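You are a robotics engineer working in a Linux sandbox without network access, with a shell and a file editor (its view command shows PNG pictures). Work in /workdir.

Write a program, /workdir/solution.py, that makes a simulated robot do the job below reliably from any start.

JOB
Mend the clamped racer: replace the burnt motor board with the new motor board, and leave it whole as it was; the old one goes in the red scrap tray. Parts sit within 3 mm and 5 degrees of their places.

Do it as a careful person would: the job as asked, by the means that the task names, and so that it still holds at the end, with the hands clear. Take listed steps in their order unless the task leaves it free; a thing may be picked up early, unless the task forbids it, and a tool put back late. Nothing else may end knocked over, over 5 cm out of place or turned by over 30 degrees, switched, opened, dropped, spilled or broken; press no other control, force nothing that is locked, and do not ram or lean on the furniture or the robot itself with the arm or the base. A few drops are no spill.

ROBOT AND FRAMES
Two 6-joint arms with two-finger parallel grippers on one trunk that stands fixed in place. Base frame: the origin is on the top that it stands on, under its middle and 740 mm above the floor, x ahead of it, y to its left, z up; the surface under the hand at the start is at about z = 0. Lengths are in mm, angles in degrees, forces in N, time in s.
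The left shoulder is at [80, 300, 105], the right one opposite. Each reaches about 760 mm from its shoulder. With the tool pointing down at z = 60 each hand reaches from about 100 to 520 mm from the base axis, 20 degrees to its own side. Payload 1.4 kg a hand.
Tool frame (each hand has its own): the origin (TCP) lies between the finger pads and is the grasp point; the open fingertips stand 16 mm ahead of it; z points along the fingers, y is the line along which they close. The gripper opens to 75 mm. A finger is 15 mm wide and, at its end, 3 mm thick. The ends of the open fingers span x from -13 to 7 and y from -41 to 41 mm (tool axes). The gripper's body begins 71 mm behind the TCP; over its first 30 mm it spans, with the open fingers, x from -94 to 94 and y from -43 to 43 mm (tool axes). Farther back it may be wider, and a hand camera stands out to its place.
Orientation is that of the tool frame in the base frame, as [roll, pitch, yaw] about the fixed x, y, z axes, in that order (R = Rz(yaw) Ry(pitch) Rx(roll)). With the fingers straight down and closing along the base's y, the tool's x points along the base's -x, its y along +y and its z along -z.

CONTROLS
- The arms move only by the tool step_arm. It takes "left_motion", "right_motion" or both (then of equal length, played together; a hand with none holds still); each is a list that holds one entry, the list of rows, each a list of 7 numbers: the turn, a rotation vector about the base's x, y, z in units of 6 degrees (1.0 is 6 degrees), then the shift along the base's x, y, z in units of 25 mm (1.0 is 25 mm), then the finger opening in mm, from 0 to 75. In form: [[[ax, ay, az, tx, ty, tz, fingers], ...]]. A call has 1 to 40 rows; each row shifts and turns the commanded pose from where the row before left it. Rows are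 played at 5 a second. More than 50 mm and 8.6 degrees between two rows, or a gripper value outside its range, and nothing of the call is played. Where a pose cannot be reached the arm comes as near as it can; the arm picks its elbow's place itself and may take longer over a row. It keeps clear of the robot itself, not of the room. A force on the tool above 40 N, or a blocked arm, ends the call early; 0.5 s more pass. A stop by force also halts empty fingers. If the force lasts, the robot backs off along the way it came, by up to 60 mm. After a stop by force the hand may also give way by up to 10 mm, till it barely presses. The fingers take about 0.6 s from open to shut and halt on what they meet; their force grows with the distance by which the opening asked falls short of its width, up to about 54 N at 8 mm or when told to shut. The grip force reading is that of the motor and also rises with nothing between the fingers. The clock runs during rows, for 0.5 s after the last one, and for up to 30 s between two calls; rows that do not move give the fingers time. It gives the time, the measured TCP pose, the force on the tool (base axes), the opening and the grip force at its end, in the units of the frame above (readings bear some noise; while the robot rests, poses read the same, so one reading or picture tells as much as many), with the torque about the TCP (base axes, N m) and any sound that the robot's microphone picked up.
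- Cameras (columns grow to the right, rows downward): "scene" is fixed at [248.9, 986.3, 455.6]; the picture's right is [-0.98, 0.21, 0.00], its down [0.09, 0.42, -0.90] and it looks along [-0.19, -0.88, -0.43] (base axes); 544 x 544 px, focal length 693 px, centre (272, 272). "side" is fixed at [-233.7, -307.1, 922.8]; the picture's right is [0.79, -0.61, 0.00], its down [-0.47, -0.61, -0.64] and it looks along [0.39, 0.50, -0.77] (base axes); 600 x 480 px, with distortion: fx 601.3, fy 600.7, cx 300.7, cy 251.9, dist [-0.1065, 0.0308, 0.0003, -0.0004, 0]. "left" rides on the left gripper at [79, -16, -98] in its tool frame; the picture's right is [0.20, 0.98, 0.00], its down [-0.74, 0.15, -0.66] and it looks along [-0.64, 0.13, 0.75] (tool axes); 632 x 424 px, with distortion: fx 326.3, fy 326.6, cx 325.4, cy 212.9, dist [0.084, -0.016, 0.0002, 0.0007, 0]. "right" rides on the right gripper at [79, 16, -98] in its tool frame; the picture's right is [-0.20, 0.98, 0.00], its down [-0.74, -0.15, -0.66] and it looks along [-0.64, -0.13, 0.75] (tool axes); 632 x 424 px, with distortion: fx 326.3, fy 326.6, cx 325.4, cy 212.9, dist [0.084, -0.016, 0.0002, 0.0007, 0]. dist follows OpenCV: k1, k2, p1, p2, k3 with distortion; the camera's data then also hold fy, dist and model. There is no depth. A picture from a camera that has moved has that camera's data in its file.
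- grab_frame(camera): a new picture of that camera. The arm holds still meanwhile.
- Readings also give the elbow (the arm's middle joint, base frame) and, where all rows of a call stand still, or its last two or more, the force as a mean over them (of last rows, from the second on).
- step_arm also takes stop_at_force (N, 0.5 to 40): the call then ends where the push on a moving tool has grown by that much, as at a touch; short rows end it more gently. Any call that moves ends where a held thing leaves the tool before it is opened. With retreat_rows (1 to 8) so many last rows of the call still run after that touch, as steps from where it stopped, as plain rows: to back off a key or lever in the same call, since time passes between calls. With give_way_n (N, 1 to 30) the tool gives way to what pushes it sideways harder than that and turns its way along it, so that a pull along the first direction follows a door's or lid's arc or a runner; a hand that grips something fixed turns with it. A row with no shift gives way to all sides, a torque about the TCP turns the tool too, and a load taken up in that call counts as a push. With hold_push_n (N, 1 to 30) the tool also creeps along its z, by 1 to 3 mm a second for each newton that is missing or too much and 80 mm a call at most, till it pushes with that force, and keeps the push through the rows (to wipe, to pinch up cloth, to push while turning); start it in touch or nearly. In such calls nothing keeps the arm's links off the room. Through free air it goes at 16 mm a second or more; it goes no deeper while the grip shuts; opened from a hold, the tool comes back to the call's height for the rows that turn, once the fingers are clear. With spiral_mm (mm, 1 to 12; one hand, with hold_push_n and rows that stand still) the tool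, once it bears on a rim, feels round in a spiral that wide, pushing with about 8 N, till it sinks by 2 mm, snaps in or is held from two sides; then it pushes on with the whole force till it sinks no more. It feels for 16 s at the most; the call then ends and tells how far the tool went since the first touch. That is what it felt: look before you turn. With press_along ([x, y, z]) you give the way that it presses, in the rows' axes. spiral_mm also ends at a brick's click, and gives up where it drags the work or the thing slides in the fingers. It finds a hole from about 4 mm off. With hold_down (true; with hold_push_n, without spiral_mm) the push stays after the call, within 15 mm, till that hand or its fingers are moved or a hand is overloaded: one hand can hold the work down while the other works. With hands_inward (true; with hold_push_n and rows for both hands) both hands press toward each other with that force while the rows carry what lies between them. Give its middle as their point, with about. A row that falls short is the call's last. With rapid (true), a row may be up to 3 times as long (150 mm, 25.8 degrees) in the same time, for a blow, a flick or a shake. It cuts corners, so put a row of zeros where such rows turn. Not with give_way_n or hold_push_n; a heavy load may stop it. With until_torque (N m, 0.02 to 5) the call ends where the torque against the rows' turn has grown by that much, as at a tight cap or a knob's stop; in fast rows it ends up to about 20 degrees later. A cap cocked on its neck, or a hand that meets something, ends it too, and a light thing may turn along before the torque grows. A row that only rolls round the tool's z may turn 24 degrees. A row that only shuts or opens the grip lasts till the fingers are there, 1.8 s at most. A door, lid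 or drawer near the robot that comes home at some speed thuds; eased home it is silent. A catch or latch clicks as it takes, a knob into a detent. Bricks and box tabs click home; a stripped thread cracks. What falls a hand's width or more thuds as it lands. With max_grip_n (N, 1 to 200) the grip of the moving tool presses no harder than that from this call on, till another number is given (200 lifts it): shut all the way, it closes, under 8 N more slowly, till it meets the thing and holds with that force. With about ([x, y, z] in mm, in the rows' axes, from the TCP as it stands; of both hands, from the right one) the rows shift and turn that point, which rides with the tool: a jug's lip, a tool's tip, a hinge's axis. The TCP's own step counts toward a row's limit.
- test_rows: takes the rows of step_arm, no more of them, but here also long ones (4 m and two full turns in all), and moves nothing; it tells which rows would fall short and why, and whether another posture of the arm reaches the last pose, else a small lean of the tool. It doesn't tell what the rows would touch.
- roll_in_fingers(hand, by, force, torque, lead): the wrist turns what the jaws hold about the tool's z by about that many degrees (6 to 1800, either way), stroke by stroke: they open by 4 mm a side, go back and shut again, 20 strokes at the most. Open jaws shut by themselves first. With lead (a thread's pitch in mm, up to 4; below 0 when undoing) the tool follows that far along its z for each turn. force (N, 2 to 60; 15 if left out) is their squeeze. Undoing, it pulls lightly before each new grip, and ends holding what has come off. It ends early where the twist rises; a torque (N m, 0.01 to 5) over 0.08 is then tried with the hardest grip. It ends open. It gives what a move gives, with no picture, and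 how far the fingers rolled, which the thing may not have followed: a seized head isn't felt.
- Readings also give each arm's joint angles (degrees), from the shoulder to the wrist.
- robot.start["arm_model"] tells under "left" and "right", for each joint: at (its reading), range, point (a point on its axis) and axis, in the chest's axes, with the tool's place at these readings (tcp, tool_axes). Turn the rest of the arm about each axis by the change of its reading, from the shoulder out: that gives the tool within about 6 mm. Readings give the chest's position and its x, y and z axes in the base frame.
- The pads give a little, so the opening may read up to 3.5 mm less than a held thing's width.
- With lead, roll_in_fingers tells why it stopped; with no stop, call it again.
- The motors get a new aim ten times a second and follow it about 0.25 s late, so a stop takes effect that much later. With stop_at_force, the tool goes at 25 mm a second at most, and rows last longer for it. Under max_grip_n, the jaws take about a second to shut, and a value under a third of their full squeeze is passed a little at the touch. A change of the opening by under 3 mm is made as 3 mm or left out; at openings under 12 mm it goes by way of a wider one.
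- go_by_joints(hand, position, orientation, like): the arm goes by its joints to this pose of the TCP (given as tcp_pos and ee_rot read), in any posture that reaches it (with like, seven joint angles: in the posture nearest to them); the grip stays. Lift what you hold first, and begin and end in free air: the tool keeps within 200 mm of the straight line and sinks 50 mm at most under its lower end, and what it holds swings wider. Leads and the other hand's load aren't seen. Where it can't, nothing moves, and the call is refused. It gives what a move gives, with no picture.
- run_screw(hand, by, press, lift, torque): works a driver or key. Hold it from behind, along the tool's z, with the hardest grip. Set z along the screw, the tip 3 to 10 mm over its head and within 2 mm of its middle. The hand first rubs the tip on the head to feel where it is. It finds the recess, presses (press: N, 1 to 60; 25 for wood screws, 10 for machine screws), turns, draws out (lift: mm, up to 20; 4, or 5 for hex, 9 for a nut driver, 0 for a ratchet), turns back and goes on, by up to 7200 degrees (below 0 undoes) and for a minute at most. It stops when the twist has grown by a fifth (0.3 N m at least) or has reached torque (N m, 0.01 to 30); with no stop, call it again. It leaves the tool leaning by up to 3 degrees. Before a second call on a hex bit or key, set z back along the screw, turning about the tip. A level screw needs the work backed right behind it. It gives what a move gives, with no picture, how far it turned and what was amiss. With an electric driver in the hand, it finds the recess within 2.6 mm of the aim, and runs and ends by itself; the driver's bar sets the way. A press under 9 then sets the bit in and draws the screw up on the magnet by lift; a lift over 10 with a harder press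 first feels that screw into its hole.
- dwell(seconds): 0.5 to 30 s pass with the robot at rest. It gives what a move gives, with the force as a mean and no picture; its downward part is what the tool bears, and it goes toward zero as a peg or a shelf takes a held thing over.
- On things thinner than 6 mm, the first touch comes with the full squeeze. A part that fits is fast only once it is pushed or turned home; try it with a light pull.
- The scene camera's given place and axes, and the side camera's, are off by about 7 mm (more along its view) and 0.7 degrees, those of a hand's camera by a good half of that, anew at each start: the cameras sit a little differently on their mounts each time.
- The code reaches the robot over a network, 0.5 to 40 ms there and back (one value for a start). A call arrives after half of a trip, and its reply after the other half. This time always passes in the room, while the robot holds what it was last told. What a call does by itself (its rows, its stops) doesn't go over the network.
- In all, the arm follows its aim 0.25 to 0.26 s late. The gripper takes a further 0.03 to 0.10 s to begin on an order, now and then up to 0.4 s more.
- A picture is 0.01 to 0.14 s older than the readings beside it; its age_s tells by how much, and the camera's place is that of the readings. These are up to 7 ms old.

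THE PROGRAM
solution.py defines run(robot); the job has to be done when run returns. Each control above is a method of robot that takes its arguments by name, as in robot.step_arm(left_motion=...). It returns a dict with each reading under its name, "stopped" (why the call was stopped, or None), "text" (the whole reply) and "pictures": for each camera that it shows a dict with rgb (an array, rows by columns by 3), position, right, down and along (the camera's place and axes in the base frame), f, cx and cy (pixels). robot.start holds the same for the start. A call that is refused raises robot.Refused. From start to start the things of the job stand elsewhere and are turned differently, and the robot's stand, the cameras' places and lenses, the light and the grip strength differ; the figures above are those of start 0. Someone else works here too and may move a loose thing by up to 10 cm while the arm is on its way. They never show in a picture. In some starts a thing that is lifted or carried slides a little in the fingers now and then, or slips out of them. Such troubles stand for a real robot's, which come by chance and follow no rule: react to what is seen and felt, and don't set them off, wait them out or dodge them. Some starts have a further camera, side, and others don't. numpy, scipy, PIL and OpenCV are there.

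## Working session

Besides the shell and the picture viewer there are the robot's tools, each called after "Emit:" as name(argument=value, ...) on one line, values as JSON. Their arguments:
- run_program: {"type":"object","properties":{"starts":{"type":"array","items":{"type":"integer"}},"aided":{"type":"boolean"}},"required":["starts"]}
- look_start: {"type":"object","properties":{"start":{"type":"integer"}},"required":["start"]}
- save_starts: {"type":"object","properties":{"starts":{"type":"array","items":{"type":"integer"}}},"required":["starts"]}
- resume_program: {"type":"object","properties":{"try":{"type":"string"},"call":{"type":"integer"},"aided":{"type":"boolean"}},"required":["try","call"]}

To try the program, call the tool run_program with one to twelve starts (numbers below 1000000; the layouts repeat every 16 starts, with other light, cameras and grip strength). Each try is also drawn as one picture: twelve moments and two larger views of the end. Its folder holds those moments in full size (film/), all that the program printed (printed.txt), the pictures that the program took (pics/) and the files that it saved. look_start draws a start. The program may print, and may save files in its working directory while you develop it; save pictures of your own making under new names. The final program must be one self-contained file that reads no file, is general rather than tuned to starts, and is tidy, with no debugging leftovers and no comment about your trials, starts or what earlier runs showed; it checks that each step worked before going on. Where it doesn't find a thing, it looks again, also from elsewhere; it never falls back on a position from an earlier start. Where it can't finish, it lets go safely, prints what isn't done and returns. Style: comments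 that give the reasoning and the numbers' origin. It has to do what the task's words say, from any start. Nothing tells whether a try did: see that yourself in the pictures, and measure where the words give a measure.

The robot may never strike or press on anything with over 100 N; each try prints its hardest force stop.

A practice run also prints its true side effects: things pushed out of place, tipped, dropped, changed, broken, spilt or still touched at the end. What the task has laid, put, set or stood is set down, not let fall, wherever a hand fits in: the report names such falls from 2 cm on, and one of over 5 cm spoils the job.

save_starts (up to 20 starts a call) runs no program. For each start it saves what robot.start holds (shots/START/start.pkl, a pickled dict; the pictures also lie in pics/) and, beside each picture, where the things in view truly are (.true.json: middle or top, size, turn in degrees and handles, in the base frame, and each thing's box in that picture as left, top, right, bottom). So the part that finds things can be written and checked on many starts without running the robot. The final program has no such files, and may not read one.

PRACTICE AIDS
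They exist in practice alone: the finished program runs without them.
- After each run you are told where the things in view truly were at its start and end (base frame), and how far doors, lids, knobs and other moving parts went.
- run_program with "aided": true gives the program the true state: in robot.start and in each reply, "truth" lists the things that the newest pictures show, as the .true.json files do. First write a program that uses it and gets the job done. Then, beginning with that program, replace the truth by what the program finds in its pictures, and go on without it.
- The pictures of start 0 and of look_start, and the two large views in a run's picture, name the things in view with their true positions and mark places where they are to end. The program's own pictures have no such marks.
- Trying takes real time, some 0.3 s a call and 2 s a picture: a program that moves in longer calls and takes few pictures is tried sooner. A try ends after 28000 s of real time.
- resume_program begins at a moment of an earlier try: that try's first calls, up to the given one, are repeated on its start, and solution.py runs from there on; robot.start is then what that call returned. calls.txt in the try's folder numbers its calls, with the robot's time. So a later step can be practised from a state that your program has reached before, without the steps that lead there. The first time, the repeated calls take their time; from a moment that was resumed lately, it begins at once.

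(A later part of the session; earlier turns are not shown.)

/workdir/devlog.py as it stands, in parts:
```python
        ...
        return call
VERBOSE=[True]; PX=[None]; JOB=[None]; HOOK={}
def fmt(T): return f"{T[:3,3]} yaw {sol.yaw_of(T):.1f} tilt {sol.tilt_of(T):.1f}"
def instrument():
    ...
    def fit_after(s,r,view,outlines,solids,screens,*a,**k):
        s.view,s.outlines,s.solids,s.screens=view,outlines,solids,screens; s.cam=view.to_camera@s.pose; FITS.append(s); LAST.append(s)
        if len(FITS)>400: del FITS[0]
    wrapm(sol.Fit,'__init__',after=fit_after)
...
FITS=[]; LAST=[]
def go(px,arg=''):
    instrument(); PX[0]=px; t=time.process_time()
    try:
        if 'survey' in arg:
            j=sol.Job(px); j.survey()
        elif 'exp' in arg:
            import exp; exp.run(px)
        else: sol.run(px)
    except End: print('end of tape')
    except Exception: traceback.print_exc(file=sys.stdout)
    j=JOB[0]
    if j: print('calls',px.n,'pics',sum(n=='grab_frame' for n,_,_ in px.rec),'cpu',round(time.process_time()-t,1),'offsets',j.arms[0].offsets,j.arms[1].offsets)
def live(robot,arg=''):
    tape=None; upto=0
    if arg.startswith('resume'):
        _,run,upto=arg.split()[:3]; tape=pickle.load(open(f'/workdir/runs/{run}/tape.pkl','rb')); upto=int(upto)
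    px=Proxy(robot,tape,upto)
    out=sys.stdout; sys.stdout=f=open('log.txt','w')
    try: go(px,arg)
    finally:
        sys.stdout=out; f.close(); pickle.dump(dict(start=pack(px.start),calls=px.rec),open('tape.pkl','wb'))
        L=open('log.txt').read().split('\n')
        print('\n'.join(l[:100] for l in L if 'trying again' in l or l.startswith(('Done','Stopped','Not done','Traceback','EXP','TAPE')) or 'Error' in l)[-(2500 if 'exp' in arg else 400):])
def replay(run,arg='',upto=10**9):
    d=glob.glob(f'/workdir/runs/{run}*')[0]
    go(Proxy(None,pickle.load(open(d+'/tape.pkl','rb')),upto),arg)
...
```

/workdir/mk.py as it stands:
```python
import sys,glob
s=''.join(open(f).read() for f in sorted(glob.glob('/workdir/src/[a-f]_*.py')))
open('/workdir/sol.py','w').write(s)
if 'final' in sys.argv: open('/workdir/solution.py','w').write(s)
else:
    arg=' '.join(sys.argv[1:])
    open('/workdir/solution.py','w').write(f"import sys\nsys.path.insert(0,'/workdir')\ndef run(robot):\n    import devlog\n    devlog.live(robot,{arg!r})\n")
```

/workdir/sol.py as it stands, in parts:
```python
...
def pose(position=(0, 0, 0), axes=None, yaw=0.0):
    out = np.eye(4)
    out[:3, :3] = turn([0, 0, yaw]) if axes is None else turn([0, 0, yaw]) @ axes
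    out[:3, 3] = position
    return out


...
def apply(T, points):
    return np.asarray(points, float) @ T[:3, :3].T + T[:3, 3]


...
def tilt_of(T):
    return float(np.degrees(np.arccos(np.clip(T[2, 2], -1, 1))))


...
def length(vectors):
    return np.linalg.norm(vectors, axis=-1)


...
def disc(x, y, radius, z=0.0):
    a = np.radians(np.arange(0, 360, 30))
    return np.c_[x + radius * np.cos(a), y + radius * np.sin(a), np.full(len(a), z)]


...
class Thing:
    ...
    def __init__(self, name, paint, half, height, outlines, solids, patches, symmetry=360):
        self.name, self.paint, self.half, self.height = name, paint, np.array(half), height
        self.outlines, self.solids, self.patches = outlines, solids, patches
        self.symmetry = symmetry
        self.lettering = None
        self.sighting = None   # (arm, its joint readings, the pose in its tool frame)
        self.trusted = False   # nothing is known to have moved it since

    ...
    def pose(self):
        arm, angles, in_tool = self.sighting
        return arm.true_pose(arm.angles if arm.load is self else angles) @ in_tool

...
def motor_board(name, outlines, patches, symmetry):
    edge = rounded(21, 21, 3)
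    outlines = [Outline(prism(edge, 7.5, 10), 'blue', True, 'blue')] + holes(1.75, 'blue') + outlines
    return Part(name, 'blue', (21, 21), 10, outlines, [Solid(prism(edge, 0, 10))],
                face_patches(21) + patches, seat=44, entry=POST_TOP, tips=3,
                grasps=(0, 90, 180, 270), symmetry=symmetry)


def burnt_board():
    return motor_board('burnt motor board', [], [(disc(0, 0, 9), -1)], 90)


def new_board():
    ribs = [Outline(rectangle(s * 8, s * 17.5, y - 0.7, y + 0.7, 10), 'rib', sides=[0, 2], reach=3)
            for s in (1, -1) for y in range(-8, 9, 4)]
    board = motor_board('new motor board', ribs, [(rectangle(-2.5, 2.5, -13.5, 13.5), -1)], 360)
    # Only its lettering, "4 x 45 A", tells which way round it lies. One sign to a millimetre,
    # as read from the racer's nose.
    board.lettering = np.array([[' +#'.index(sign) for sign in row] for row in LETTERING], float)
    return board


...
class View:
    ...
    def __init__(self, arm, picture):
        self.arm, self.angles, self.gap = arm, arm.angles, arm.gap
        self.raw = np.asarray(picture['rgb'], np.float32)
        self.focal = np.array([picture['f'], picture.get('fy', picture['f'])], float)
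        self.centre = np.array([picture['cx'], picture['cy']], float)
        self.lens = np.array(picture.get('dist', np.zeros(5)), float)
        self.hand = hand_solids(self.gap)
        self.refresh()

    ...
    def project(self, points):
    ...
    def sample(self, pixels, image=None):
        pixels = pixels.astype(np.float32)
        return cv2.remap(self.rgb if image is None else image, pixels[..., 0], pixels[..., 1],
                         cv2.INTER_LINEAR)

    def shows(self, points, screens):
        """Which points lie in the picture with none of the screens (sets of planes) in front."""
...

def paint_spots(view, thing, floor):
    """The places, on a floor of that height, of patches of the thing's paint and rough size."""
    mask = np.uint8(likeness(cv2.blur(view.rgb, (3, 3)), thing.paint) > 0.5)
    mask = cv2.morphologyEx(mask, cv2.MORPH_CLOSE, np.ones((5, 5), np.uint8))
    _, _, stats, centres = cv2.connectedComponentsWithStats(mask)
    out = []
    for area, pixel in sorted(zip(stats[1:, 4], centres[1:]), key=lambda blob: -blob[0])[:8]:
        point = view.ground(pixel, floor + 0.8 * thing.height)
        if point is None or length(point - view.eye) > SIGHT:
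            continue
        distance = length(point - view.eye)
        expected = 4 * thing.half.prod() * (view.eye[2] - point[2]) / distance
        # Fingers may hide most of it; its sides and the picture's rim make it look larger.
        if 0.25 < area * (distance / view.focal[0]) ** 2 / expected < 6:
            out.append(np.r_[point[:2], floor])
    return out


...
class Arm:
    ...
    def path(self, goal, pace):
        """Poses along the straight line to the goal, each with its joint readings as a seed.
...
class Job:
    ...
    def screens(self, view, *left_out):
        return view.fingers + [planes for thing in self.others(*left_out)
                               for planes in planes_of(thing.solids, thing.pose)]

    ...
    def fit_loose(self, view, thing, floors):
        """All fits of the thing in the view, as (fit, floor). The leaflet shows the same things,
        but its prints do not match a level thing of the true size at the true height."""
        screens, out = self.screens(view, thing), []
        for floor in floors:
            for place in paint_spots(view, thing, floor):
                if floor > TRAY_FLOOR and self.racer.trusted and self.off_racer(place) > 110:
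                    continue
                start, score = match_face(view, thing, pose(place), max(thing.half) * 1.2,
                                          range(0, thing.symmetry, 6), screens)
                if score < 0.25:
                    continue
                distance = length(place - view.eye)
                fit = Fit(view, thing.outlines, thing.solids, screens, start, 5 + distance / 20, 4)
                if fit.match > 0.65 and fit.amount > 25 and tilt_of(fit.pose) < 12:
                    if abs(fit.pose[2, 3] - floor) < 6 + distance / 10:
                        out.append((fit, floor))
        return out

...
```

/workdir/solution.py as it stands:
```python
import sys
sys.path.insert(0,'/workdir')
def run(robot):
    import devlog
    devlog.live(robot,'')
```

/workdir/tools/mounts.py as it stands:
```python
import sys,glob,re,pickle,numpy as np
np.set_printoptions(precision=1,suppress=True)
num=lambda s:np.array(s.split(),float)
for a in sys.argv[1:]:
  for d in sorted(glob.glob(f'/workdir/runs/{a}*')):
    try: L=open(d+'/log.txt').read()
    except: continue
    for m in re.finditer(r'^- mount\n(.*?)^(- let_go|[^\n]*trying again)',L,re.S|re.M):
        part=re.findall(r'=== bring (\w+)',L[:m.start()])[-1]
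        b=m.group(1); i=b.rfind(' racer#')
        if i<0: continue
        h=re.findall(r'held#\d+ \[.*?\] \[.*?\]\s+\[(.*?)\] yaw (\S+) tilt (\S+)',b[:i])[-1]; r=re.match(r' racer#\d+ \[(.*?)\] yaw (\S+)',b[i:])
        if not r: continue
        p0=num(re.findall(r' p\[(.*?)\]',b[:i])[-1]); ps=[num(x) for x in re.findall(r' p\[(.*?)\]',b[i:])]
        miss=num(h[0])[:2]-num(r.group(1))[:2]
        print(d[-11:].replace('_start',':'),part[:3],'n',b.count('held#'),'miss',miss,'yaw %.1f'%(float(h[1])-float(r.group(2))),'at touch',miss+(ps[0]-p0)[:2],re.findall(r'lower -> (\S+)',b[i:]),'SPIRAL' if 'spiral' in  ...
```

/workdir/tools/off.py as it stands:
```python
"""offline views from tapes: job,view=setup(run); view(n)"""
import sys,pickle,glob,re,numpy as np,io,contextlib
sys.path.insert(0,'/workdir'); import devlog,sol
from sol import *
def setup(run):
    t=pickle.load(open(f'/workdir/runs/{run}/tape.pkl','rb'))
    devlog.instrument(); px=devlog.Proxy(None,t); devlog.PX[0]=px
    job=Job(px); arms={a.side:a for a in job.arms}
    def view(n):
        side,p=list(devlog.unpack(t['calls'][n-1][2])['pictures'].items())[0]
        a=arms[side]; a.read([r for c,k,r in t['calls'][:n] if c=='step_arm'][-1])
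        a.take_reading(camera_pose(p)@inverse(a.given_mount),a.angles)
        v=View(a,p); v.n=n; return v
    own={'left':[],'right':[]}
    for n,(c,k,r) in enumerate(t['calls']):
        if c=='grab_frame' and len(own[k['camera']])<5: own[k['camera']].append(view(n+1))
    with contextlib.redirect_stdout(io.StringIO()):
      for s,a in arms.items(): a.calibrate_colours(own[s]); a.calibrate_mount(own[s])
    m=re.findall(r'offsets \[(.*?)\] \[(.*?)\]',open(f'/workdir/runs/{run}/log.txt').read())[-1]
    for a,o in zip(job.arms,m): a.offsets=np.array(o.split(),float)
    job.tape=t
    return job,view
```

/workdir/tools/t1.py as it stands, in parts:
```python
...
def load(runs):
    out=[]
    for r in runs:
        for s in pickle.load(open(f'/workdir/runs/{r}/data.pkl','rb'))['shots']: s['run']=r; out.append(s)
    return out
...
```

Emit:
run_program(starts=[43,44,45,46,47,49,50,53,54,69,70,78])

```text
start 43: the simulator could not run this start; take another

start 44: the simulator could not run this start; take another

start 45: the program ran to its end; ended at 263 s after 177 calls; force stops 0; side effects: none; picture: runs/026_start45/film.png
truly, at the start (base frame, mm): new motor board middle [348.0, -209.0, 5.0], turned -127.0 degrees; drone canopy middle [247.0, 60.0, 58.0], turned -90.0 degrees; red scrap tray top [250.0, 350.0, 4.0], turned -90.0 degrees; scrap tray middle [250.0, 350.0, 13.0], turned -90.0 degrees; leaflet middle [542.0, 80.0, 133.0], turned -78.0 degrees; glue gun middle [615.0, -460.0, 18.0], turned -86.0 degrees; duct tape middle [615.0, 580.0, 24.0], turned -94.0 degrees
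truly, at the end (base frame, mm): new motor board middle [255.0, 61.0, 49.0], turned -90.0 degrees; drone canopy middle [247.0, 60.0, 58.0], turned -90.0 degrees; burnt motor board middle [244.0, 350.0, 9.0], turned -90.0 degrees; red scrap tray top [250.0, 350.0, 4.0], turned -90.0 degrees; scrap tray middle [250.0, 350.0, 13.0], turned -90.0 degrees; leaflet middle [542.0, 80.0, 133.0], turned -78.0 degrees; glue gun middle [615.0, -460.0, 18.0], turned -86.0 degrees
Done: the new motor board is in the racer, the burnt one in the tray.

start 46: the simulator could not run this start; take another

start 47: the simulator could not run this start; take another

start 49: the program ran to its end; ended at 335 s after 193 calls; force stops 0; side effects: none; picture: runs/026_start49/film.png
truly, at the start (base frame, mm): new motor board middle [197.0, -140.0, 5.0], turned 102.0 degrees; drone canopy middle [197.0, 60.0, 58.0], turned -90.0 degrees; red scrap tray top [200.0, 350.0, 4.0], turned -90.0 degrees; scrap tray middle [200.0, 350.0, 13.0], turned -90.0 degrees; glue gun middle [565.0, -460.0, 18.0], turned -86.0 degrees; leaflet middle [495.0, 112.0, 133.0], turned -81.0 degrees; duct tape middle [565.0, 580.0, 24.0], turned -94.0 degrees
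truly, at the end (base frame, mm): new motor board middle [205.0, 60.0, 49.0], turned -90.0 degrees; drone canopy middle [197.0, 60.0, 58.0], turned -89.0 degrees; burnt motor board middle [198.0, 363.0, 9.0], turned 0.0 degrees; red scrap tray top [200.0, 350.0, 4.0], turned -90.0 degrees; scrap tray middle [200.0, 350.0, 13.0], turned -90.0 degrees; leaflet middle [495.0, 112.0, 133.0], turned -81.0 degrees; glue gun middle [565.0, -460.0, 18.0], turned -86.0 degrees; duct tape middle [565.0, 580.0, 24.0], turned -94.0 degrees
Done: the new motor board is in the racer, the burnt one in the tray.

start 50: the simulator could not run this start; take another

start 53: the program ran to its end; ended at 277 s after 175 calls; force stops 0; side effects: none; picture: runs/026_start53/film.png
truly, at the start (base frame, mm): new motor board middle [126.0, -192.0, 5.0], turned -30.0 degrees; drone canopy middle [247.0, 60.0, 58.0], turned -90.0 degrees; red scrap tray top [250.0, 350.0, 4.0], turned -90.0 degrees; scrap tray middle [250.0, 350.0, 13.0], turned -90.0 degrees; leaflet middle [505.0, 179.0, 133.0], turned -86.0 degrees; glue gun middle [615.0, -460.0, 18.0], turned -86.0 degrees; duct tape middle [615.0, 580.0, 24.0], turned -94.0 degrees
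truly, at the end (base frame, mm): new motor board middle [255.0, 60.0, 49.0], turned -90.0 degrees; drone canopy middle [247.0, 60.0, 58.0], turned -91.0 degrees; burnt motor board middle [250.0, 353.0, 9.0], turned -90.0 degrees; red scrap tray top [250.0, 351.0, 4.0], turned -90.0 degrees; scrap tray middle [250.0, 351.0, 13.0], turned -90.0 degrees; leaflet middle [505.0, 179.0, 133.0], turned -86.0 degrees; glue gun middle [615.0, -460.0, 18.0], turned -86.0 degrees
Done: the new motor board is in the racer, the burnt one in the tray.

start 54: the simulator could not run this start; take another

start 69: the program ran to its end; ended at 276 s after 179 calls; force stops 0; side effects: none; picture: runs/026_start69/film.png
truly, at the start (base frame, mm): new motor board middle [126.0, -192.0, 5.0], turned -30.0 degrees; drone canopy middle [247.0, 60.0, 58.0], turned -90.0 degrees; red scrap tray top [250.0, 350.0, 4.0], turned -90.0 degrees; scrap tray middle [250.0, 350.0, 13.0], turned -90.0 degrees; leaflet middle [505.0, 179.0, 133.0], turned -86.0 degrees; glue gun middle [615.0, -460.0, 18.0], turned -86.0 degrees; duct tape middle [615.0, 580.0, 24.0], turned -94.0 degrees
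truly, at the end (base frame, mm): new motor board middle [255.0, 60.0, 49.0], turned -90.0 degrees; drone canopy middle [247.0, 60.0, 58.0], turned -90.0 degrees; burnt motor board middle [245.0, 351.0, 9.0], turned -90.0 degrees; red scrap tray top [250.0, 350.0, 4.0], turned -90.0 degrees; scrap tray middle [250.0, 350.0, 13.0], turned -90.0 degrees; leaflet middle [505.0, 179.0, 133.0], turned -86.0 degrees
Done: the new motor board is in the racer, the burnt one in the tray.

start 70: the program ran to its end; ended at 372 s after 228 calls; force stops 0; side effects: none; picture: runs/026_start70/film.png
truly, at the start (base frame, mm): new motor board middle [67.0, -147.0, 5.0], turned 74.0 degrees; drone canopy middle [197.0, 60.0, 58.0], turned -90.0 degrees; red scrap tray top [200.0, 350.0, 4.0], turned -90.0 degrees; scrap tray middle [200.0, 350.0, 13.0], turned -90.0 degrees; glue gun middle [565.0, -460.0, 18.0], turned -86.0 degrees; leaflet middle [450.0, -11.0, 133.0], turned -92.0 degrees; duct tape middle [565.0, 580.0, 24.0], turned -94.0 degrees
truly, at the end (base frame, mm): new motor board middle [205.0, 60.0, 49.0], turned -90.0 degrees; drone canopy middle [197.0, 60.0, 58.0], turned -90.0 degrees; burnt motor board middle [199.0, 360.0, 9.0], turned -105.0 degrees; red scrap tray top [200.0, 350.0, 4.0], turned -90.0 degrees; scrap tray middle [200.0, 350.0, 13.0], turned -90.0 degrees; leaflet middle [450.0, -11.0, 133.0], turned -92.0 degrees; glue gun middle [565.0, -460.0, 18.0], turned -86.0 degrees; duct tape middle [565.0, 580.0, 24.0], turned -94.0 degrees
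the new motor board lies otherwise than planned for; trying again
the new motor board stays 24 mm above its seat; trying again
Done: the new motor board is in the racer, the burnt one in the tray.

start 78: the simulator could not run this start; take another
```

```bash
cd /workdir; free -m; df -h /workdir /tmp | cat; du -sh runs; for r in 025_start33 025_start34 025_start37 026_start43 026_start44 026_start46 026_start47 026_start50 026_start54 026_start78 026_start45 026_start70; do echo "$r: $(ls runs/$r | tr '\n' ' ') pics $(ls runs/$r/pics 2>/dev/null | wc -l) log $(wc -c < runs/$r/log.txt) born $(stat -c %y runs/$r/solution.py | cut -c12-19) last $(stat -c %y runs/$r/log.txt | cut -c12-19) $(ls runs/$r/pics 2>/dev/null| tail -1)"; tail -n2 runs/$r/log.txt | cut -c1-100; cat runs/$r/printed.txt | tail -2; done; dmesg 2>/dev/null | tail -5; cat /sys/fs/cgroup/memory.max /sys/fs/cgroup/memory.events 2>/dev/null
```

```text
               total        used        free      shared  buff/cache   available
Mem:            3984         346        3519          13         340        3637
Swap:              0           0           0
Filesystem      Size  Used Avail Use% Mounted on
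/dev/vda        252G  3.8G   78G   5% /
/dev/vda        252G  3.8G   78G   5% /
2.2G	runs
025_start33: log.txt pics printed.txt solution.py  pics 80 log 8224 born 02:50:05 last 02:52:34 151_left.png
 see#83 new motor board [ 191.9 -142.7    1.9] yaw -168.2 tilt 0.6 (0.97/198)
  #84 t166.3 l n5 d[ -1.5  -4.2 -48.2]  p[ 188.1 -156.9   45.2] F[-0.4 -0.6  0.9] gap 59.8/0.0
025_start34: log.txt pics printed.txt solution.py  pics 82 log 8196 born 02:49:55 last 02:52:28 166_left.png
  #84 t153.9 r n18 d[-124.3  251.2  -51.4]  p[ 97.7 -73.1  79.6] F[ 0.8 -0.9 -0.3] gap 60.0/0.1  
 see#85 new motor board
025_start37: log.txt pics printed.txt solution.py  pics 88 log 8205 born 02:49:48 last 02:52:13 170_left.png
- pick new motor board
  #84 t146.1 r n12 d[-96.5 136.1 -55.1]  p[ 127.9 -188.    77.7] F[ 0.4 -0.3  0.1] gap 60.0/0.1
026_start43: log.txt pics printed.txt solution.py  pics 84 log 8200 born 03:10:58 last 03:13:15 168_left.png
 see#84 new motor board [236.  -93.7  -0.1] yaw 61.4 tilt 0.2 (0.97/217)
  #85 t146.1 r n4 d[ -9.8   8.7 -44.2]  p[235.7 -84.6  38.1] F[ 0.3 -0.8  1.4] gap 60.1/0.1
026_start44: log.txt pics printed.txt solution.py  pics 76 log 8220 born 03:11:14 last 03:13:30 145_left.png
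  #84 t142.7 r n4 d[ -2.6  -1.8 -47.1]  p[ 233.2 -222.5   34.9] F[ 0.1 -0.4  1.3] gap 60.1/0.1  
 see#85 new motor board [ 218.5 -233.3   -0.1] yaw -154.8 tilt 1.1
026_start46: log.txt pics printed.txt solution.py  pics 78 log 8200 born 03:11:15 last 03:13:22 149_left.png
  #84 t144.5 l n33 d[-150.1 -555.9    0.7]  p[  95.5 -102.9   82.7] F[-0.8  2.4 -1. ] gap 60.2/0.1  
 see#85 new motor board [  87.4 -114.     3.3] yaw -15.0 tilt 1.5
026_start47: log.txt pics printed.txt solution.py  pics 84 log 8241 born 03:10:45 last 03:12:43 182_right.png
the burnt motor board lies otherwise than planned for; trying again
  #84 t147.6 l n8 d[ 0.4 -0.5 72.8]  p[234.2  30.3  95.5] F[-0.4  0.  -1.5] gap 59.9/0.0
026_start50: log.txt pics printed.txt solution.py  pics 78 log 8220 born 03:10:58 last 03:13:13 160_left.png
  #84 t149.0 r n17 d[-124.5  250.3  -49.9]  p[100.7 -74.7  77.8] F[ 0.4 -2.5 -0.1] gap 60.0/0.0  
 see#85 new motor board [103.7 -66.5   0.4] yaw -28.3 tilt 0.1
026_start54: log.txt pics printed.txt solution.py  pics 80 log 16499 born 03:10:46 last 03:14:13 193_left.png
 racer#154 [205.4  56.   -0.8] yaw -0.4 tilt 0.8 (0.95/430)
  #155 t221.5 l n4 d[1.3 0.9 1.3] {'stop_at_force': 8} p[201.8  57.5  88.5] F[ 1.  -1.1  0.7] gap 40
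026_start78: log.txt pics printed.txt solution.py  pics 86 log 8281 born 03:10:46 last 03:13:11 164_left.png
 see#83 new motor board [  87.6 -113.6    3.5] yaw -15.7 tilt 1.4 (0.97/220)
  #84 t150.0 l n4 d[ -3.4  -5.2 -42.5]  p[  93.7 -111.6   41.4] F[-0.6  2.  -1.3] gap 60.0/0.1
026_start45: calls.txt film film.png log.txt pics printed.txt solution.py tape.pkl  pics 104 log 19078 born 03:10:56 last 03:24:59 199_left.png
  #177 t263.4 l n17 d[-51.3 242.6   6. ]  p[208.9 312.6 134.6] F[ 0.4 -0.8 -1.2] gap 74.6/0.0  
calls 177 pics 48 cpu 68.3 offsets [-0.   0.6 -1.3 -3.5  1.4  0.3] [-0.   0.1 -0.3  0.2  0.1  0.2]
Done: the new motor board is in the racer, the burnt one in the tray.
026_start70: calls.txt film film.png log.txt pics printed.txt solution.py tape.pkl  pics 122 log 25628 born 03:11:13 last 03:26:21 254_left.png
  #228 t372.3 l n20 d[ 15.  259.6   5. ]  p[220.5 317.7 133.5] F[-1.4 -0.3 -1.6] gap 74.9/0.0  
calls 228 pics 57 cpu 79.1 offsets [-0.   1.1 -0.8 -0.1  0.9  1.1] [-0.7 -0.8  0.8  0.6 -0.6 -0. ]
the new motor board stays 24 mm above its seat; trying again
Done: the new motor board is in the racer, the burnt one in the tray.
```

```bash
cd /workdir; cat > /tmp/mem.py <<'E'
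import sys,resource; sys.path.insert(0,'/workdir')
import devlog,io,contextlib,pickle
r=lambda:resource.getrusage(resource.RUSAGE_SELF).ru_maxrss//1024
print('import',r())
with contextlib.redirect_stdout(io.StringIO()) as o: devlog.replay(sys.argv[1])
print(o.getvalue()[-200:],'peak',r())
E
python /tmp/mem.py 026_start45; python - <<'E'
from tools.ed import *
sub(C,"self.raw = np.asarray(picture['rgb'], np.float32)","self.raw = np.asarray(picture['rgb'])")
sub('/workdir/devlog.py',"s.view,s.outlines,s.solids,s.screens=view,outlines,solids,screens; s.cam=view.to_camera@s.pose; FITS.append(s); LAST.append(s)","LAST.append(s)\n        if KEEP[0]: s.view,s.outlines,s.solids,s.screens=view,outlines,solids,screens; s.cam=view.to_camera@s.pose; FITS.append(s)")
sub('/workdir/devlog.py',"VERBOSE=[True];","KEEP=[False]; VERBOSE=[True];")
sub('/workdir/devlog.py',"sys.stdout=f=open('log.txt','w')","sys.stdout=f=open('log.txt','w',buffering=1)")
sub('/workdir/devlog.py',"'cpu',round","'MB',__import__('resource').getrusage(0).ru_maxrss//1024,'cpu',round")
sub('/workdir/tools/off.py',"    devlog.instrument();","    devlog.KEEP[0]=True; devlog.instrument();")
E
python mk.py;  python /tmp/mem.py 026_start45; python tools/mounts.py 026 | grep -v can; for r in 45 49 53 69 70; do python tools/leaf.py 026_start$r; done; grep -h 'again' runs/026*/log.txt
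```

```text
import 90
ray.
  #177 t263.4 l n17 d[-51.3 242.6   6. ]  p[208.9 312.6 134.6] F[ 0.4 -0.8 -1.2] gap 74.6/0.0  
calls 177 pics 48 cpu 44.3 offsets [-0.   0.6 -1.3 -3.5  1.4  0.3] [-0.   0.1 -0.3  0.2  0.1  0.2]
 peak 447
import 90
#177 t263.4 l n17 d[-51.3 242.6   6. ]  p[208.9 312.6 134.6] F[ 0.4 -0.8 -1.2] gap 74.6/0.0  
calls 177 pics 48 MB 222 cpu 38.0 offsets [-0.   0.6 -1.3 -3.5  1.4  0.3] [-0.   0.1 -0.3  0.2  0.1  0.2]
 peak 222
026:45 new n 4 miss [ 0.8 -0.4] yaw 0.2 at touch [-0.7  0.6] ['1.0']  
026:45 fli n 3 miss [-0.1  0.7] yaw -0.6 at touch [-0.3  0.4] ['0.9']  
026:49 new n 5 miss [ 0.9 -0.4] yaw -0.1 at touch [-0.4 -0.4] ['0.7']  
026:49 fli n 5 miss [0.2 0.7] yaw -0.3 at touch [-0.7  0.6] ['1.3']  
026:53 new n 3 miss [0.1 1.2] yaw 0.4 at touch [-0.9  0. ] ['1.0']  
026:53 fli n 3 miss [0.9 0.7] yaw 0.3 at touch [0.6 0.8] ['0.7']  
026:69 new n 3 miss [0.2 0.9] yaw 0.4 at touch [-0.2 -0.3] ['1.1']  
026:69 fli n 3 miss [0.5 1.1] yaw 0.3 at touch [0.4 0.7] ['0.4']  
026:70 new n 2 miss [ 1.3 -0.1] yaw 0.0 at touch [ 2.  -0.4] ['24.3'] SPIRAL FAIL
026:70 new n 3 miss [ 0.3 -0.1] yaw 0.1 at touch [-0.6 -0.3] ['0.3']  
026:70 fli n 3 miss [-0.1  0.1] yaw -0.3 at touch [-1.8  2.5] ['13.9'] SPIRAL 
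026_start45 [(23, 'hand', 1, 'l', [384, 299, 122], 6), (78, 'hand', 89, 'r', [347, -207, 18], -37)]
026_start49 [(29, 'hand', 68, 'l', [292, 231, 28], -1), (34, 'hand', 69, 'l', [291, 231, 39], -1)]
026_start53 [(75, 'hand', 148, 'l', [262, 196, 26], -48), (76, 'hand', 42, 'l', [262, 195, 26], -48)]
026_start69 [(84, 'hand', 147, 'l', [251, 212, 26], -47), (86, 'hand', 42, 'l', [249, 210, 26], -48)]
026_start70 [(15, 'hand', 12, 'r', [384, -298, 127], -6), (29, 'hand', 68, 'l', [305, 275, 55], -1)]
the burnt motor board lies otherwise than planned for; trying again
the new motor board lies otherwise than planned for; trying again
the new motor board lies otherwise than planned for; trying again
the new motor board stays 24 mm above its seat; trying again
  #189 t312.2 l n2 d[0. 0. 0.] {'hold_push_n': 6, 'spiral_mm': 4} p[202.1  56.9  77. ] F[-0.6 -0.3  0. ] gap 38.9/54.5 stopped in row 2 (left hand): it sank and bears again, or is held from ['the left tool went since the first touch: [0.2, -1.7, -12.5]']
```

```bash
cd /workdir; cat > /tmp/faces.py <<'E'
import sys,pickle; sys.path.insert(0,'/workdir')
import devlog,io,contextlib,numpy as np
from sol import *
out=[]
def hook(s,r,view,thing):
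    if r and 'motor' in thing.name:
        Y,X=np.meshgrid(np.arange(24,-24.1,-.5),np.arange(24,-24.1,-.5))
        P=apply(thing.pose,np.stack([X,Y,np.full_like(X,10)],-1))
        out.append((thing.name[:3],length(thing.pose[:3,3]-view.eye),view.sample(view.project(P)),view.shows(P,job_screens(s,view,thing))))
def job_screens(s,view,thing): return s.screens(view,thing)
devlog.HOOK['see']=hook
for run in sys.argv[2:]:
    with contextlib.redirect_stdout(io.StringIO()): devlog.replay(run)
pickle.dump(out,open(sys.argv[1],'wb'))
E
(python /tmp/faces.py /tmp/f1.pkl 026_start45 026_start49 026_start53 025_start31 025_start32 025_start35 025_start36 & python /tmp/faces.py /tmp/f2.pkl 026_start69 026_start70 025_start38 025_start39 025_start40 025_start41 025_start42 024_start21; wait); python - <<'E'
import pickle,numpy as np,cv2
F=pickle.load(open('/tmp/f1.pkl','rb'))+pickle.load(open('/tmp/f2.pkl','rb'))
print(len(F))
def row(L):
    L=[np.clip(f[2],0,255).astype(np.uint8) for f in L[:12]]
    return np.hstack(L+[L[0]*0]*(12-len(L)))
n=sorted([f for f in F if f[0]=='new'],key=lambda f:-f[1]); b=sorted([f for f in F if f[0]=='bur'],key=lambda f:-f[1])
print(len(n),len(b),[int(f[1]) for f in n[:12]],[int(f[1]) for f in b[:12]])
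cv2.imwrite('/tmp/m.png',np.vstack([row(n),row(n[12::3]),row(b),row(b[12:])])[...,::-1])
E
```

```text
68
47 21 [476, 341, 325, 318, 314, 303, 301, 277, 273, 273, 272, 271] [206, 203, 200, 199, 199, 197, 195, 193, 193, 192, 189, 187]
```

View /tmp/m.png

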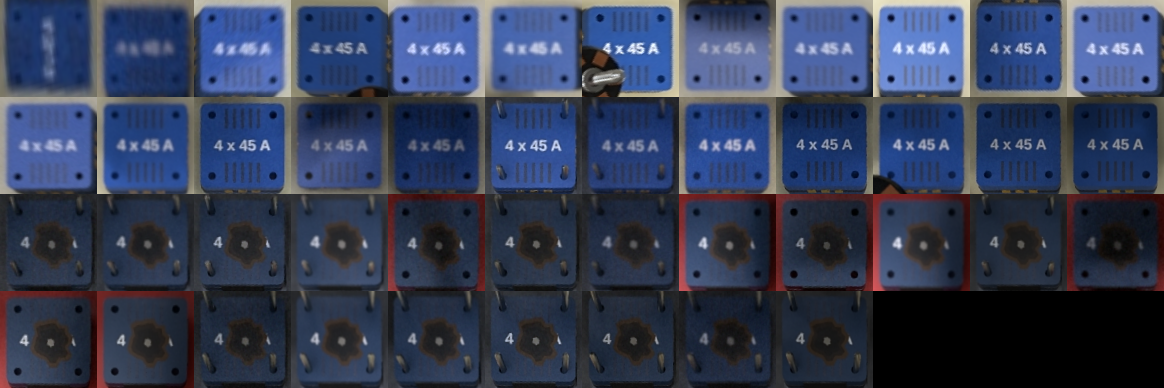

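```bash
cd /workdir; python - <<'E'
import pickle,numpy as np
F=pickle.load(open('/tmp/f1.pkl','rb'))+pickle.load(open('/tmp/f2.pkl','rb'))
a=np.radians(np.arange(0,360,30))
def ring(im,r): return np.median(im[np.int32(48+2*r*np.sin(a)),np.int32(48+2*r*np.cos(a)),2])
for k in ('new','bur'):
    v=np.array([ring(f[2],5)/ring(f[2],17) for f in F if f[0]==k]); print(k,v.min().round(2),np.median(v).round(2),v.max().round(2))
from tools.ed import *
sub(C,'def paint_spots(','''def looks_scorched(view, T, screens):
    """Whether a motor board is the burnt one; None if too little of it shows. Its middle has
    about half the blue of its rim, where the new one has as much or more."""
    rings = apply(T, [disc(0, 0, radius, 10) for radius in (5, 17)])
    blue, seen = view.sample(view.project(rings))[..., 2], view.shows(rings, screens)
    if seen.sum(1).min() < 4:
        return None
    return bool(np.median(blue[0][seen[0]]) < 0.8 * np.median(blue[1][seen[1]]))


def paint_spots(''')
sub(B,"        self.lettering = None\n","        self.lettering = self.scorched = None   # these tell the motor boards apart\n")
sub(B,"""    return motor_board('burnt motor board', [], [(disc(0, 0, 9), -1)], 90)
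""","""    board = motor_board('burnt motor board', [], [(disc(0, 0, 9), -1)], 90)
    board.scorched = True
    return board
""")
sub(B,"""    # Only its lettering,""","""    board.scorched = False
    # Only its lettering,""")
sub(F,"""                if fit.match > 0.65 and fit.amount > 25 and tilt_of(fit.pose) < 12:
                    if abs(fit.pose[2, 3] - floor) < 6 + distance / 10:
                        out.append((fit, floor))
""","""                if (fit.match > 0.65 and fit.amount > 25 and tilt_of(fit.pose) < 12
                        and abs(fit.pose[2, 3] - floor) < 6 + distance / 10
                        and thing.scorched in (None, looks_scorched(view, fit.pose, screens))):
                    out.append((fit, floor))
""")
E
python mk.py; python devlog.py 026_start70 -q | tail -2; rm -rf runs/*/pics runs/0[01]*/tape.pkl; du -sh runs
```

```text
new 0.96 1.18 1.46
bur 0.23 0.46 0.51
end of tape
calls 94 pics 30 MB 235 cpu 26.1 offsets [-0.3  0.3  0.1 -0.2  0.9  1. ] [-0.3 -0.4  0.5  0.3 -0.7  0.1]
1005M	runs
```

Emit:
run_program(starts=[33,34,37,43,44,46,47,50,54,78,80,84])

```text
start 33: the program ran to its end; ended at 254 s after 161 calls; force stops 0; side effects: none; picture: runs/027_start33/film.png
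truly, at the start (base frame, mm): new motor board middle [197.0, -140.0, 5.0], turned 102.0 degrees; drone canopy middle [197.0, 60.0, 58.0], turned -90.0 degrees; red scrap tray top [200.0, 350.0, 4.0], turned -90.0 degrees; scrap tray middle [200.0, 350.0, 13.0], turned -90.0 degrees; glue gun middle [565.0, -460.0, 18.0], turned -86.0 degrees; leaflet middle [495.0, 112.0, 133.0], turned -81.0 degrees; duct tape middle [565.0, 580.0, 24.0], turned -94.0 degrees
truly, at the end (base frame, mm): new motor board middle [205.0, 61.0, 49.0], turned -90.0 degrees; drone canopy middle [197.0, 60.0, 58.0], turned -90.0 degrees; burnt motor board middle [198.0, 362.0, 9.0], turned 0.0 degrees; red scrap tray top [200.0, 350.0, 4.0], turned -90.0 degrees; scrap tray middle [200.0, 350.0, 13.0], turned -90.0 degrees; leaflet middle [495.0, 112.0, 133.0], turned -81.0 degrees; glue gun middle [565.0, -460.0, 18.0], turned -86.0 degrees; duct tape middle [565.0, 580.0, 24.0], turned -94.0 degrees
Done: the new motor board is in the racer, the burnt one in the tray.

start 34: the program ran to its end; ended at 282 s after 188 calls; force stops 0; side effects: none; picture: runs/027_start34/film.png
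truly, at the start (base frame, mm): new motor board middle [101.0, -67.0, 5.0], turned -115.0 degrees; drone canopy middle [197.0, 160.0, 58.0], turned -90.0 degrees; red scrap tray top [200.0, 450.0, 4.0], turned -90.0 degrees; leaflet middle [541.0, 255.0, 133.0], turned -99.0 degrees; glue gun middle [565.0, -360.0, 18.0], turned -86.0 degrees; scrap tray middle [200.0, 450.0, 13.0], turned -90.0 degrees; duct tape middle [565.0, 680.0, 24.0], turned -94.0 degrees
truly, at the end (base frame, mm): new motor board middle [205.0, 160.0, 49.0], turned -90.0 degrees; drone canopy middle [197.0, 160.0, 58.0], turned -89.0 degrees; burnt motor board middle [197.0, 452.0, 9.0], turned -90.0 degrees; red scrap tray top [200.0, 450.0, 4.0], turned -90.0 degrees; scrap tray middle [200.0, 450.0, 13.0], turned -90.0 degrees; leaflet middle [541.0, 255.0, 133.0], turned -99.0 degrees; glue gun middle [565.0, -360.0, 18.0], turned -86.0 degrees
the new motor board is not where it was; trying again
Done: the new motor board is in the racer, the burnt one in the tray.

start 37: the program ran to its end; ended at 284 s after 186 calls; force stops 0; side effects: none; picture: runs/027_start37/film.png
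truly, at the start (base frame, mm): new motor board middle [126.0, -192.0, 5.0], turned -30.0 degrees; drone canopy middle [247.0, 60.0, 58.0], turned -90.0 degrees; red scrap tray top [250.0, 350.0, 4.0], turned -90.0 degrees; scrap tray middle [250.0, 350.0, 13.0], turned -90.0 degrees; leaflet middle [505.0, 179.0, 133.0], turned -86.0 degrees; glue gun middle [615.0, -460.0, 18.0], turned -86.0 degrees; duct tape middle [615.0, 580.0, 24.0], turned -94.0 degrees
truly, at the end (base frame, mm): new motor board middle [255.0, 60.0, 49.0], turned -90.0 degrees; drone canopy middle [247.0, 60.0, 58.0], turned -89.0 degrees; burnt motor board middle [248.0, 351.0, 9.0], turned -90.0 degrees; red scrap tray top [250.0, 350.0, 4.0], turned -90.0 degrees; scrap tray middle [250.0, 350.0, 13.0], turned -90.0 degrees; leaflet middle [505.0, 179.0, 133.0], turned -86.0 degrees
Done: the new motor board is in the racer, the burnt one in the tray.

start 43: the program ran to its end; ended at 260 s after 172 calls; force stops 0; side effects: none; picture: runs/027_start43/film.png
truly, at the start (base frame, mm): new motor board middle [237.0, -88.0, 5.0], turned -28.0 degrees; drone canopy middle [197.0, 60.0, 58.0], turned -90.0 degrees; red scrap tray top [200.0, 350.0, 4.0], turned -90.0 degrees; scrap tray middle [200.0, 350.0, 13.0], turned -90.0 degrees; leaflet middle [524.0, -74.0, 133.0], turned -83.0 degrees; glue gun middle [565.0, -460.0, 18.0], turned -86.0 degrees; duct tape middle [565.0, 580.0, 24.0], turned -94.0 degrees
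truly, at the end (base frame, mm): new motor board middle [205.0, 60.0, 49.0], turned -90.0 degrees; drone canopy middle [197.0, 60.0, 58.0], turned -90.0 degrees; burnt motor board middle [196.0, 360.0, 9.0], turned -105.0 degrees; red scrap tray top [200.0, 350.0, 4.0], turned -90.0 degrees; scrap tray middle [200.0, 350.0, 13.0], turned -90.0 degrees; leaflet middle [524.0, -74.0, 133.0], turned -83.0 degrees; glue gun middle [565.0, -460.0, 18.0], turned -86.0 degrees; duct tape middle [565.0, 580.0, 24.0], turned -94.0 degrees
Done: the new motor board is in the racer, the burnt one in the tray.

start 44: the program ran to its end; ended at 300 s after 199 calls; force stops 0; side effects: none; picture: runs/027_start44/film.png
truly, at the start (base frame, mm): new motor board middle [234.0, -234.0, 5.0], turned 115.0 degrees; drone canopy middle [247.0, 60.0, 58.0], turned -90.0 degrees; red scrap tray top [250.0, 350.0, 4.0], turned -90.0 degrees; scrap tray middle [250.0, 350.0, 13.0], turned -90.0 degrees; leaflet middle [458.0, 20.0, 133.0], turned -102.0 degrees; glue gun middle [615.0, -460.0, 18.0], turned -86.0 degrees; duct tape middle [615.0, 580.0, 24.0], turned -94.0 degrees
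truly, at the end (base frame, mm): new motor board middle [255.0, 60.0, 49.0], turned -91.0 degrees; drone canopy middle [247.0, 60.0, 58.0], turned -90.0 degrees; burnt motor board middle [247.0, 349.0, 9.0], turned -90.0 degrees; red scrap tray top [250.0, 350.0, 4.0], turned -90.0 degrees; scrap tray middle [250.0, 350.0, 13.0], turned -90.0 degrees; leaflet middle [458.0, 20.0, 133.0], turned -102.0 degrees; glue gun middle [615.0, -460.0, 18.0], turned -86.0 degrees
the canopy stays 5 mm above its seat; trying again
Done: the new motor board is in the racer, the burnt one in the tray.

start 46: the program ran to its end; ended at 269 s after 185 calls; force stops 0; side effects: none; picture: runs/027_start46/film.png
truly, at the start (base frame, mm): new motor board middle [92.0, -108.0, 5.0], turned -104.0 degrees; drone canopy middle [247.0, 160.0, 58.0], turned -90.0 degrees; red scrap tray top [250.0, 450.0, 4.0], turned -90.0 degrees; leaflet middle [535.0, 274.0, 133.0], turned -93.0 degrees; scrap tray middle [250.0, 450.0, 13.0], turned -90.0 degrees; glue gun middle [615.0, -360.0, 18.0], turned -86.0 degrees
truly, at the end (base frame, mm): new motor board middle [255.0, 160.0, 49.0], turned -90.0 degrees; drone canopy middle [247.0, 160.0, 58.0], turned -90.0 degrees; burnt motor board middle [248.0, 450.0, 9.0], turned -89.0 degrees; red scrap tray top [250.0, 450.0, 4.0], turned -90.0 degrees; scrap tray middle [250.0, 450.0, 13.0], turned -90.0 degrees; leaflet middle [535.0, 274.0, 133.0], turned -93.0 degrees; glue gun middle [615.0, -360.0, 18.0], turned -86.0 degrees
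the new motor board is not where it was; trying again
Done: the new motor board is in the racer, the burnt one in the tray.

start 47: the program ran to its end; ended at 308 s after 210 calls; force stops 0; side effects: none; picture: runs/027_start47/film.png
truly, at the start (base frame, mm): new motor board middle [133.0, -158.0, 5.0], turned 69.0 degrees; drone canopy middle [247.0, -140.0, 58.0], turned -90.0 degrees; red scrap tray top [250.0, 150.0, 4.0], turned -90.0 degrees; leaflet middle [504.0, -156.0, 133.0], turned -86.0 degrees; scrap tray middle [250.0, 150.0, 13.0], turned -90.0 degrees; duct tape middle [615.0, 380.0, 24.0], turned -94.0 degrees; glue gun middle [615.0, -660.0, 18.0], turned -86.0 degrees
truly, at the end (base frame, mm): new motor board middle [255.0, -140.0, 49.0], turned -90.0 degrees; flight controller middle [255.0, -140.0, 59.0], turned -90.0 degrees; drone canopy middle [247.0, -140.0, 58.0], turned -90.0 degrees; red scrap tray top [250.0, 150.0, 4.0], turned -90.0 degrees; scrap tray middle [250.0, 150.0, 13.0], turned -90.0 degrees; leaflet middle [504.0, -156.0, 133.0], turned -86.0 degrees; duct tape middle [615.0, 380.0, 24.0], turned -94.0 degrees
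the new motor board lies otherwise than planned for; trying again
Done: the new motor board is in the racer, the burnt one in the tray.

start 50: the program ran to its end; ended at 262 s after 175 calls; force stops 0; side effects: none; picture: runs/027_start50/film.png
truly, at the start (base frame, mm): new motor board middle [101.0, -67.0, 5.0], turned -115.0 degrees; drone canopy middle [197.0, 160.0, 58.0], turned -90.0 degrees; red scrap tray top [200.0, 450.0, 4.0], turned -90.0 degrees; leaflet middle [541.0, 255.0, 133.0], turned -99.0 degrees; glue gun middle [565.0, -360.0, 18.0], turned -86.0 degrees; scrap tray middle [200.0, 450.0, 13.0], turned -90.0 degrees; duct tape middle [565.0, 680.0, 24.0], turned -94.0 degrees
truly, at the end (base frame, mm): new motor board middle [205.0, 160.0, 49.0], turned -90.0 degrees; drone canopy middle [197.0, 160.0, 58.0], turned -90.0 degrees; burnt motor board middle [196.0, 452.0, 9.0], turned -90.0 degrees; red scrap tray top [200.0, 450.0, 4.0], turned -90.0 degrees; scrap tray middle [200.0, 450.0, 13.0], turned -90.0 degrees; leaflet middle [541.0, 255.0, 133.0], turned -99.0 degrees; glue gun middle [565.0, -360.0, 18.0], turned -86.0 degrees
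Done: the new motor board is in the racer, the burnt one in the tray.

start 54: the program ran to its end; ended at 296 s after 210 calls; force stops 0; side effects: none; picture: runs/027_start54/film.png
truly, at the start (base frame, mm): new motor board middle [67.0, -147.0, 5.0], turned 74.0 degrees; drone canopy middle [197.0, 60.0, 58.0], turned -90.0 degrees; red scrap tray top [200.0, 350.0, 4.0], turned -90.0 degrees; scrap tray middle [200.0, 350.0, 13.0], turned -90.0 degrees; glue gun middle [565.0, -460.0, 18.0], turned -86.0 degrees; leaflet middle [450.0, -11.0, 133.0], turned -92.0 degrees; duct tape middle [565.0, 580.0, 24.0], turned -94.0 degrees
truly, at the end (base frame, mm): new motor board middle [205.0, 60.0, 49.0], turned -90.0 degrees; drone canopy middle [197.0, 60.0, 58.0], turned -90.0 degrees; burnt motor board middle [196.0, 362.0, 9.0], turned -105.0 degrees; red scrap tray top [200.0, 350.0, 4.0], turned -90.0 degrees; scrap tray middle [200.0, 350.0, 13.0], turned -90.0 degrees; leaflet middle [450.0, -11.0, 133.0], turned -92.0 degrees; glue gun middle [565.0, -460.0, 18.0], turned -86.0 degrees; duct tape middle [565.0, 580.0, 24.0], turned -94.0 degrees
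the new motor board lies otherwise than planned for; trying again
Done: the new motor board is in the racer, the burnt one in the tray.

start 78: the program ran to its end; ended at 318 s after 223 calls; force stops 0; side effects: none; picture: runs/027_start78/film.png
truly, at the start (base frame, mm): new motor board middle [92.0, -108.0, 5.0], turned -104.0 degrees; drone canopy middle [247.0, 160.0, 58.0], turned -90.0 degrees; red scrap tray top [250.0, 450.0, 4.0], turned -90.0 degrees; leaflet middle [535.0, 274.0, 133.0], turned -93.0 degrees; scrap tray middle [250.0, 450.0, 13.0], turned -90.0 degrees; glue gun middle [615.0, -360.0, 18.0], turned -86.0 degrees
truly, at the end (base frame, mm): new motor board middle [255.0, 160.0, 49.0], turned -90.0 degrees; drone canopy middle [247.0, 160.0, 58.0], turned -90.0 degrees; burnt motor board middle [247.0, 451.0, 9.0], turned -90.0 degrees; red scrap tray top [250.0, 450.0, 4.0], turned -90.0 degrees; scrap tray middle [250.0, 450.0, 13.0], turned -90.0 degrees; leaflet middle [535.0, 274.0, 133.0], turned -93.0 degrees; glue gun middle [615.0, -360.0, 18.0], turned -86.0 degrees
the flight controller lies otherwise than planned for; trying again
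Done: the new motor board is in the racer, the burnt one in the tray.

start 80: the program ran to its end; ended at 276 s after 170 calls; force stops 0; side effects: none; picture: runs/027_start80/film.png
truly, at the start (base frame, mm): new motor board middle [151.0, 14.0, 5.0], turned -95.0 degrees; drone canopy middle [197.0, 160.0, 58.0], turned -90.0 degrees; red scrap tray top [200.0, 450.0, 4.0], turned -90.0 degrees; leaflet middle [404.0, 237.0, 133.0], turned -92.0 degrees; glue gun middle [565.0, -360.0, 18.0], turned -86.0 degrees; scrap tray middle [200.0, 450.0, 13.0], turned -90.0 degrees
truly, at the end (base frame, mm): new motor board middle [205.0, 160.0, 49.0], turned -90.0 degrees; drone canopy middle [197.0, 160.0, 58.0], turned -91.0 degrees; burnt motor board middle [197.0, 450.0, 9.0], turned -89.0 degrees; red scrap tray top [200.0, 450.0, 4.0], turned -90.0 degrees; scrap tray middle [200.0, 450.0, 13.0], turned -90.0 degrees; leaflet middle [404.0, 237.0, 133.0], turned -92.0 degrees; glue gun middle [565.0, -360.0, 18.0], turned -86.0 degrees
Done: the new motor board is in the racer, the burnt one in the tray.

start 84: the program ran to its end; ended at 349 s after 281 calls; force stops 0; side effects: none; picture: runs/027_start84/film.png
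truly, at the start (base frame, mm): new motor board middle [168.0, -59.0, 5.0], turned -96.0 degrees; drone canopy middle [197.0, 60.0, 58.0], turned -90.0 degrees; red scrap tray top [200.0, 350.0, 4.0], turned -90.0 degrees; leaflet middle [496.0, 31.0, 133.0], turned -86.0 degrees; scrap tray middle [200.0, 350.0, 13.0], turned -90.0 degrees; glue gun middle [565.0, -460.0, 18.0], turned -86.0 degrees; duct tape middle [565.0, 580.0, 24.0], turned -94.0 degrees
truly, at the end (base frame, mm): new motor board middle [205.0, 61.0, 49.0], turned -90.0 degrees; drone canopy middle [197.0, 60.0, 58.0], turned -90.0 degrees; burnt motor board middle [197.0, 362.0, 9.0], turned -105.0 degrees; red scrap tray top [200.0, 350.0, 4.0], turned -90.0 degrees; scrap tray middle [200.0, 350.0, 13.0], turned -90.0 degrees; glue gun middle [565.0, -460.0, 18.0], turned -86.0 degrees; leaflet middle [496.0, 31.0, 133.0], turned -86.0 degrees
trying again
the canopy is not where it was; trying again
the canopy is not where it was; trying again
the canopy lies otherwise than planned for; trying again
the canopy lies otherwise than planned for; trying again
the canopy lies otherwise than planned for; trying again
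the canopy lies otherwise than planned for; trying again
Done: the new motor board is in the racer, the burnt one in the tray.
```

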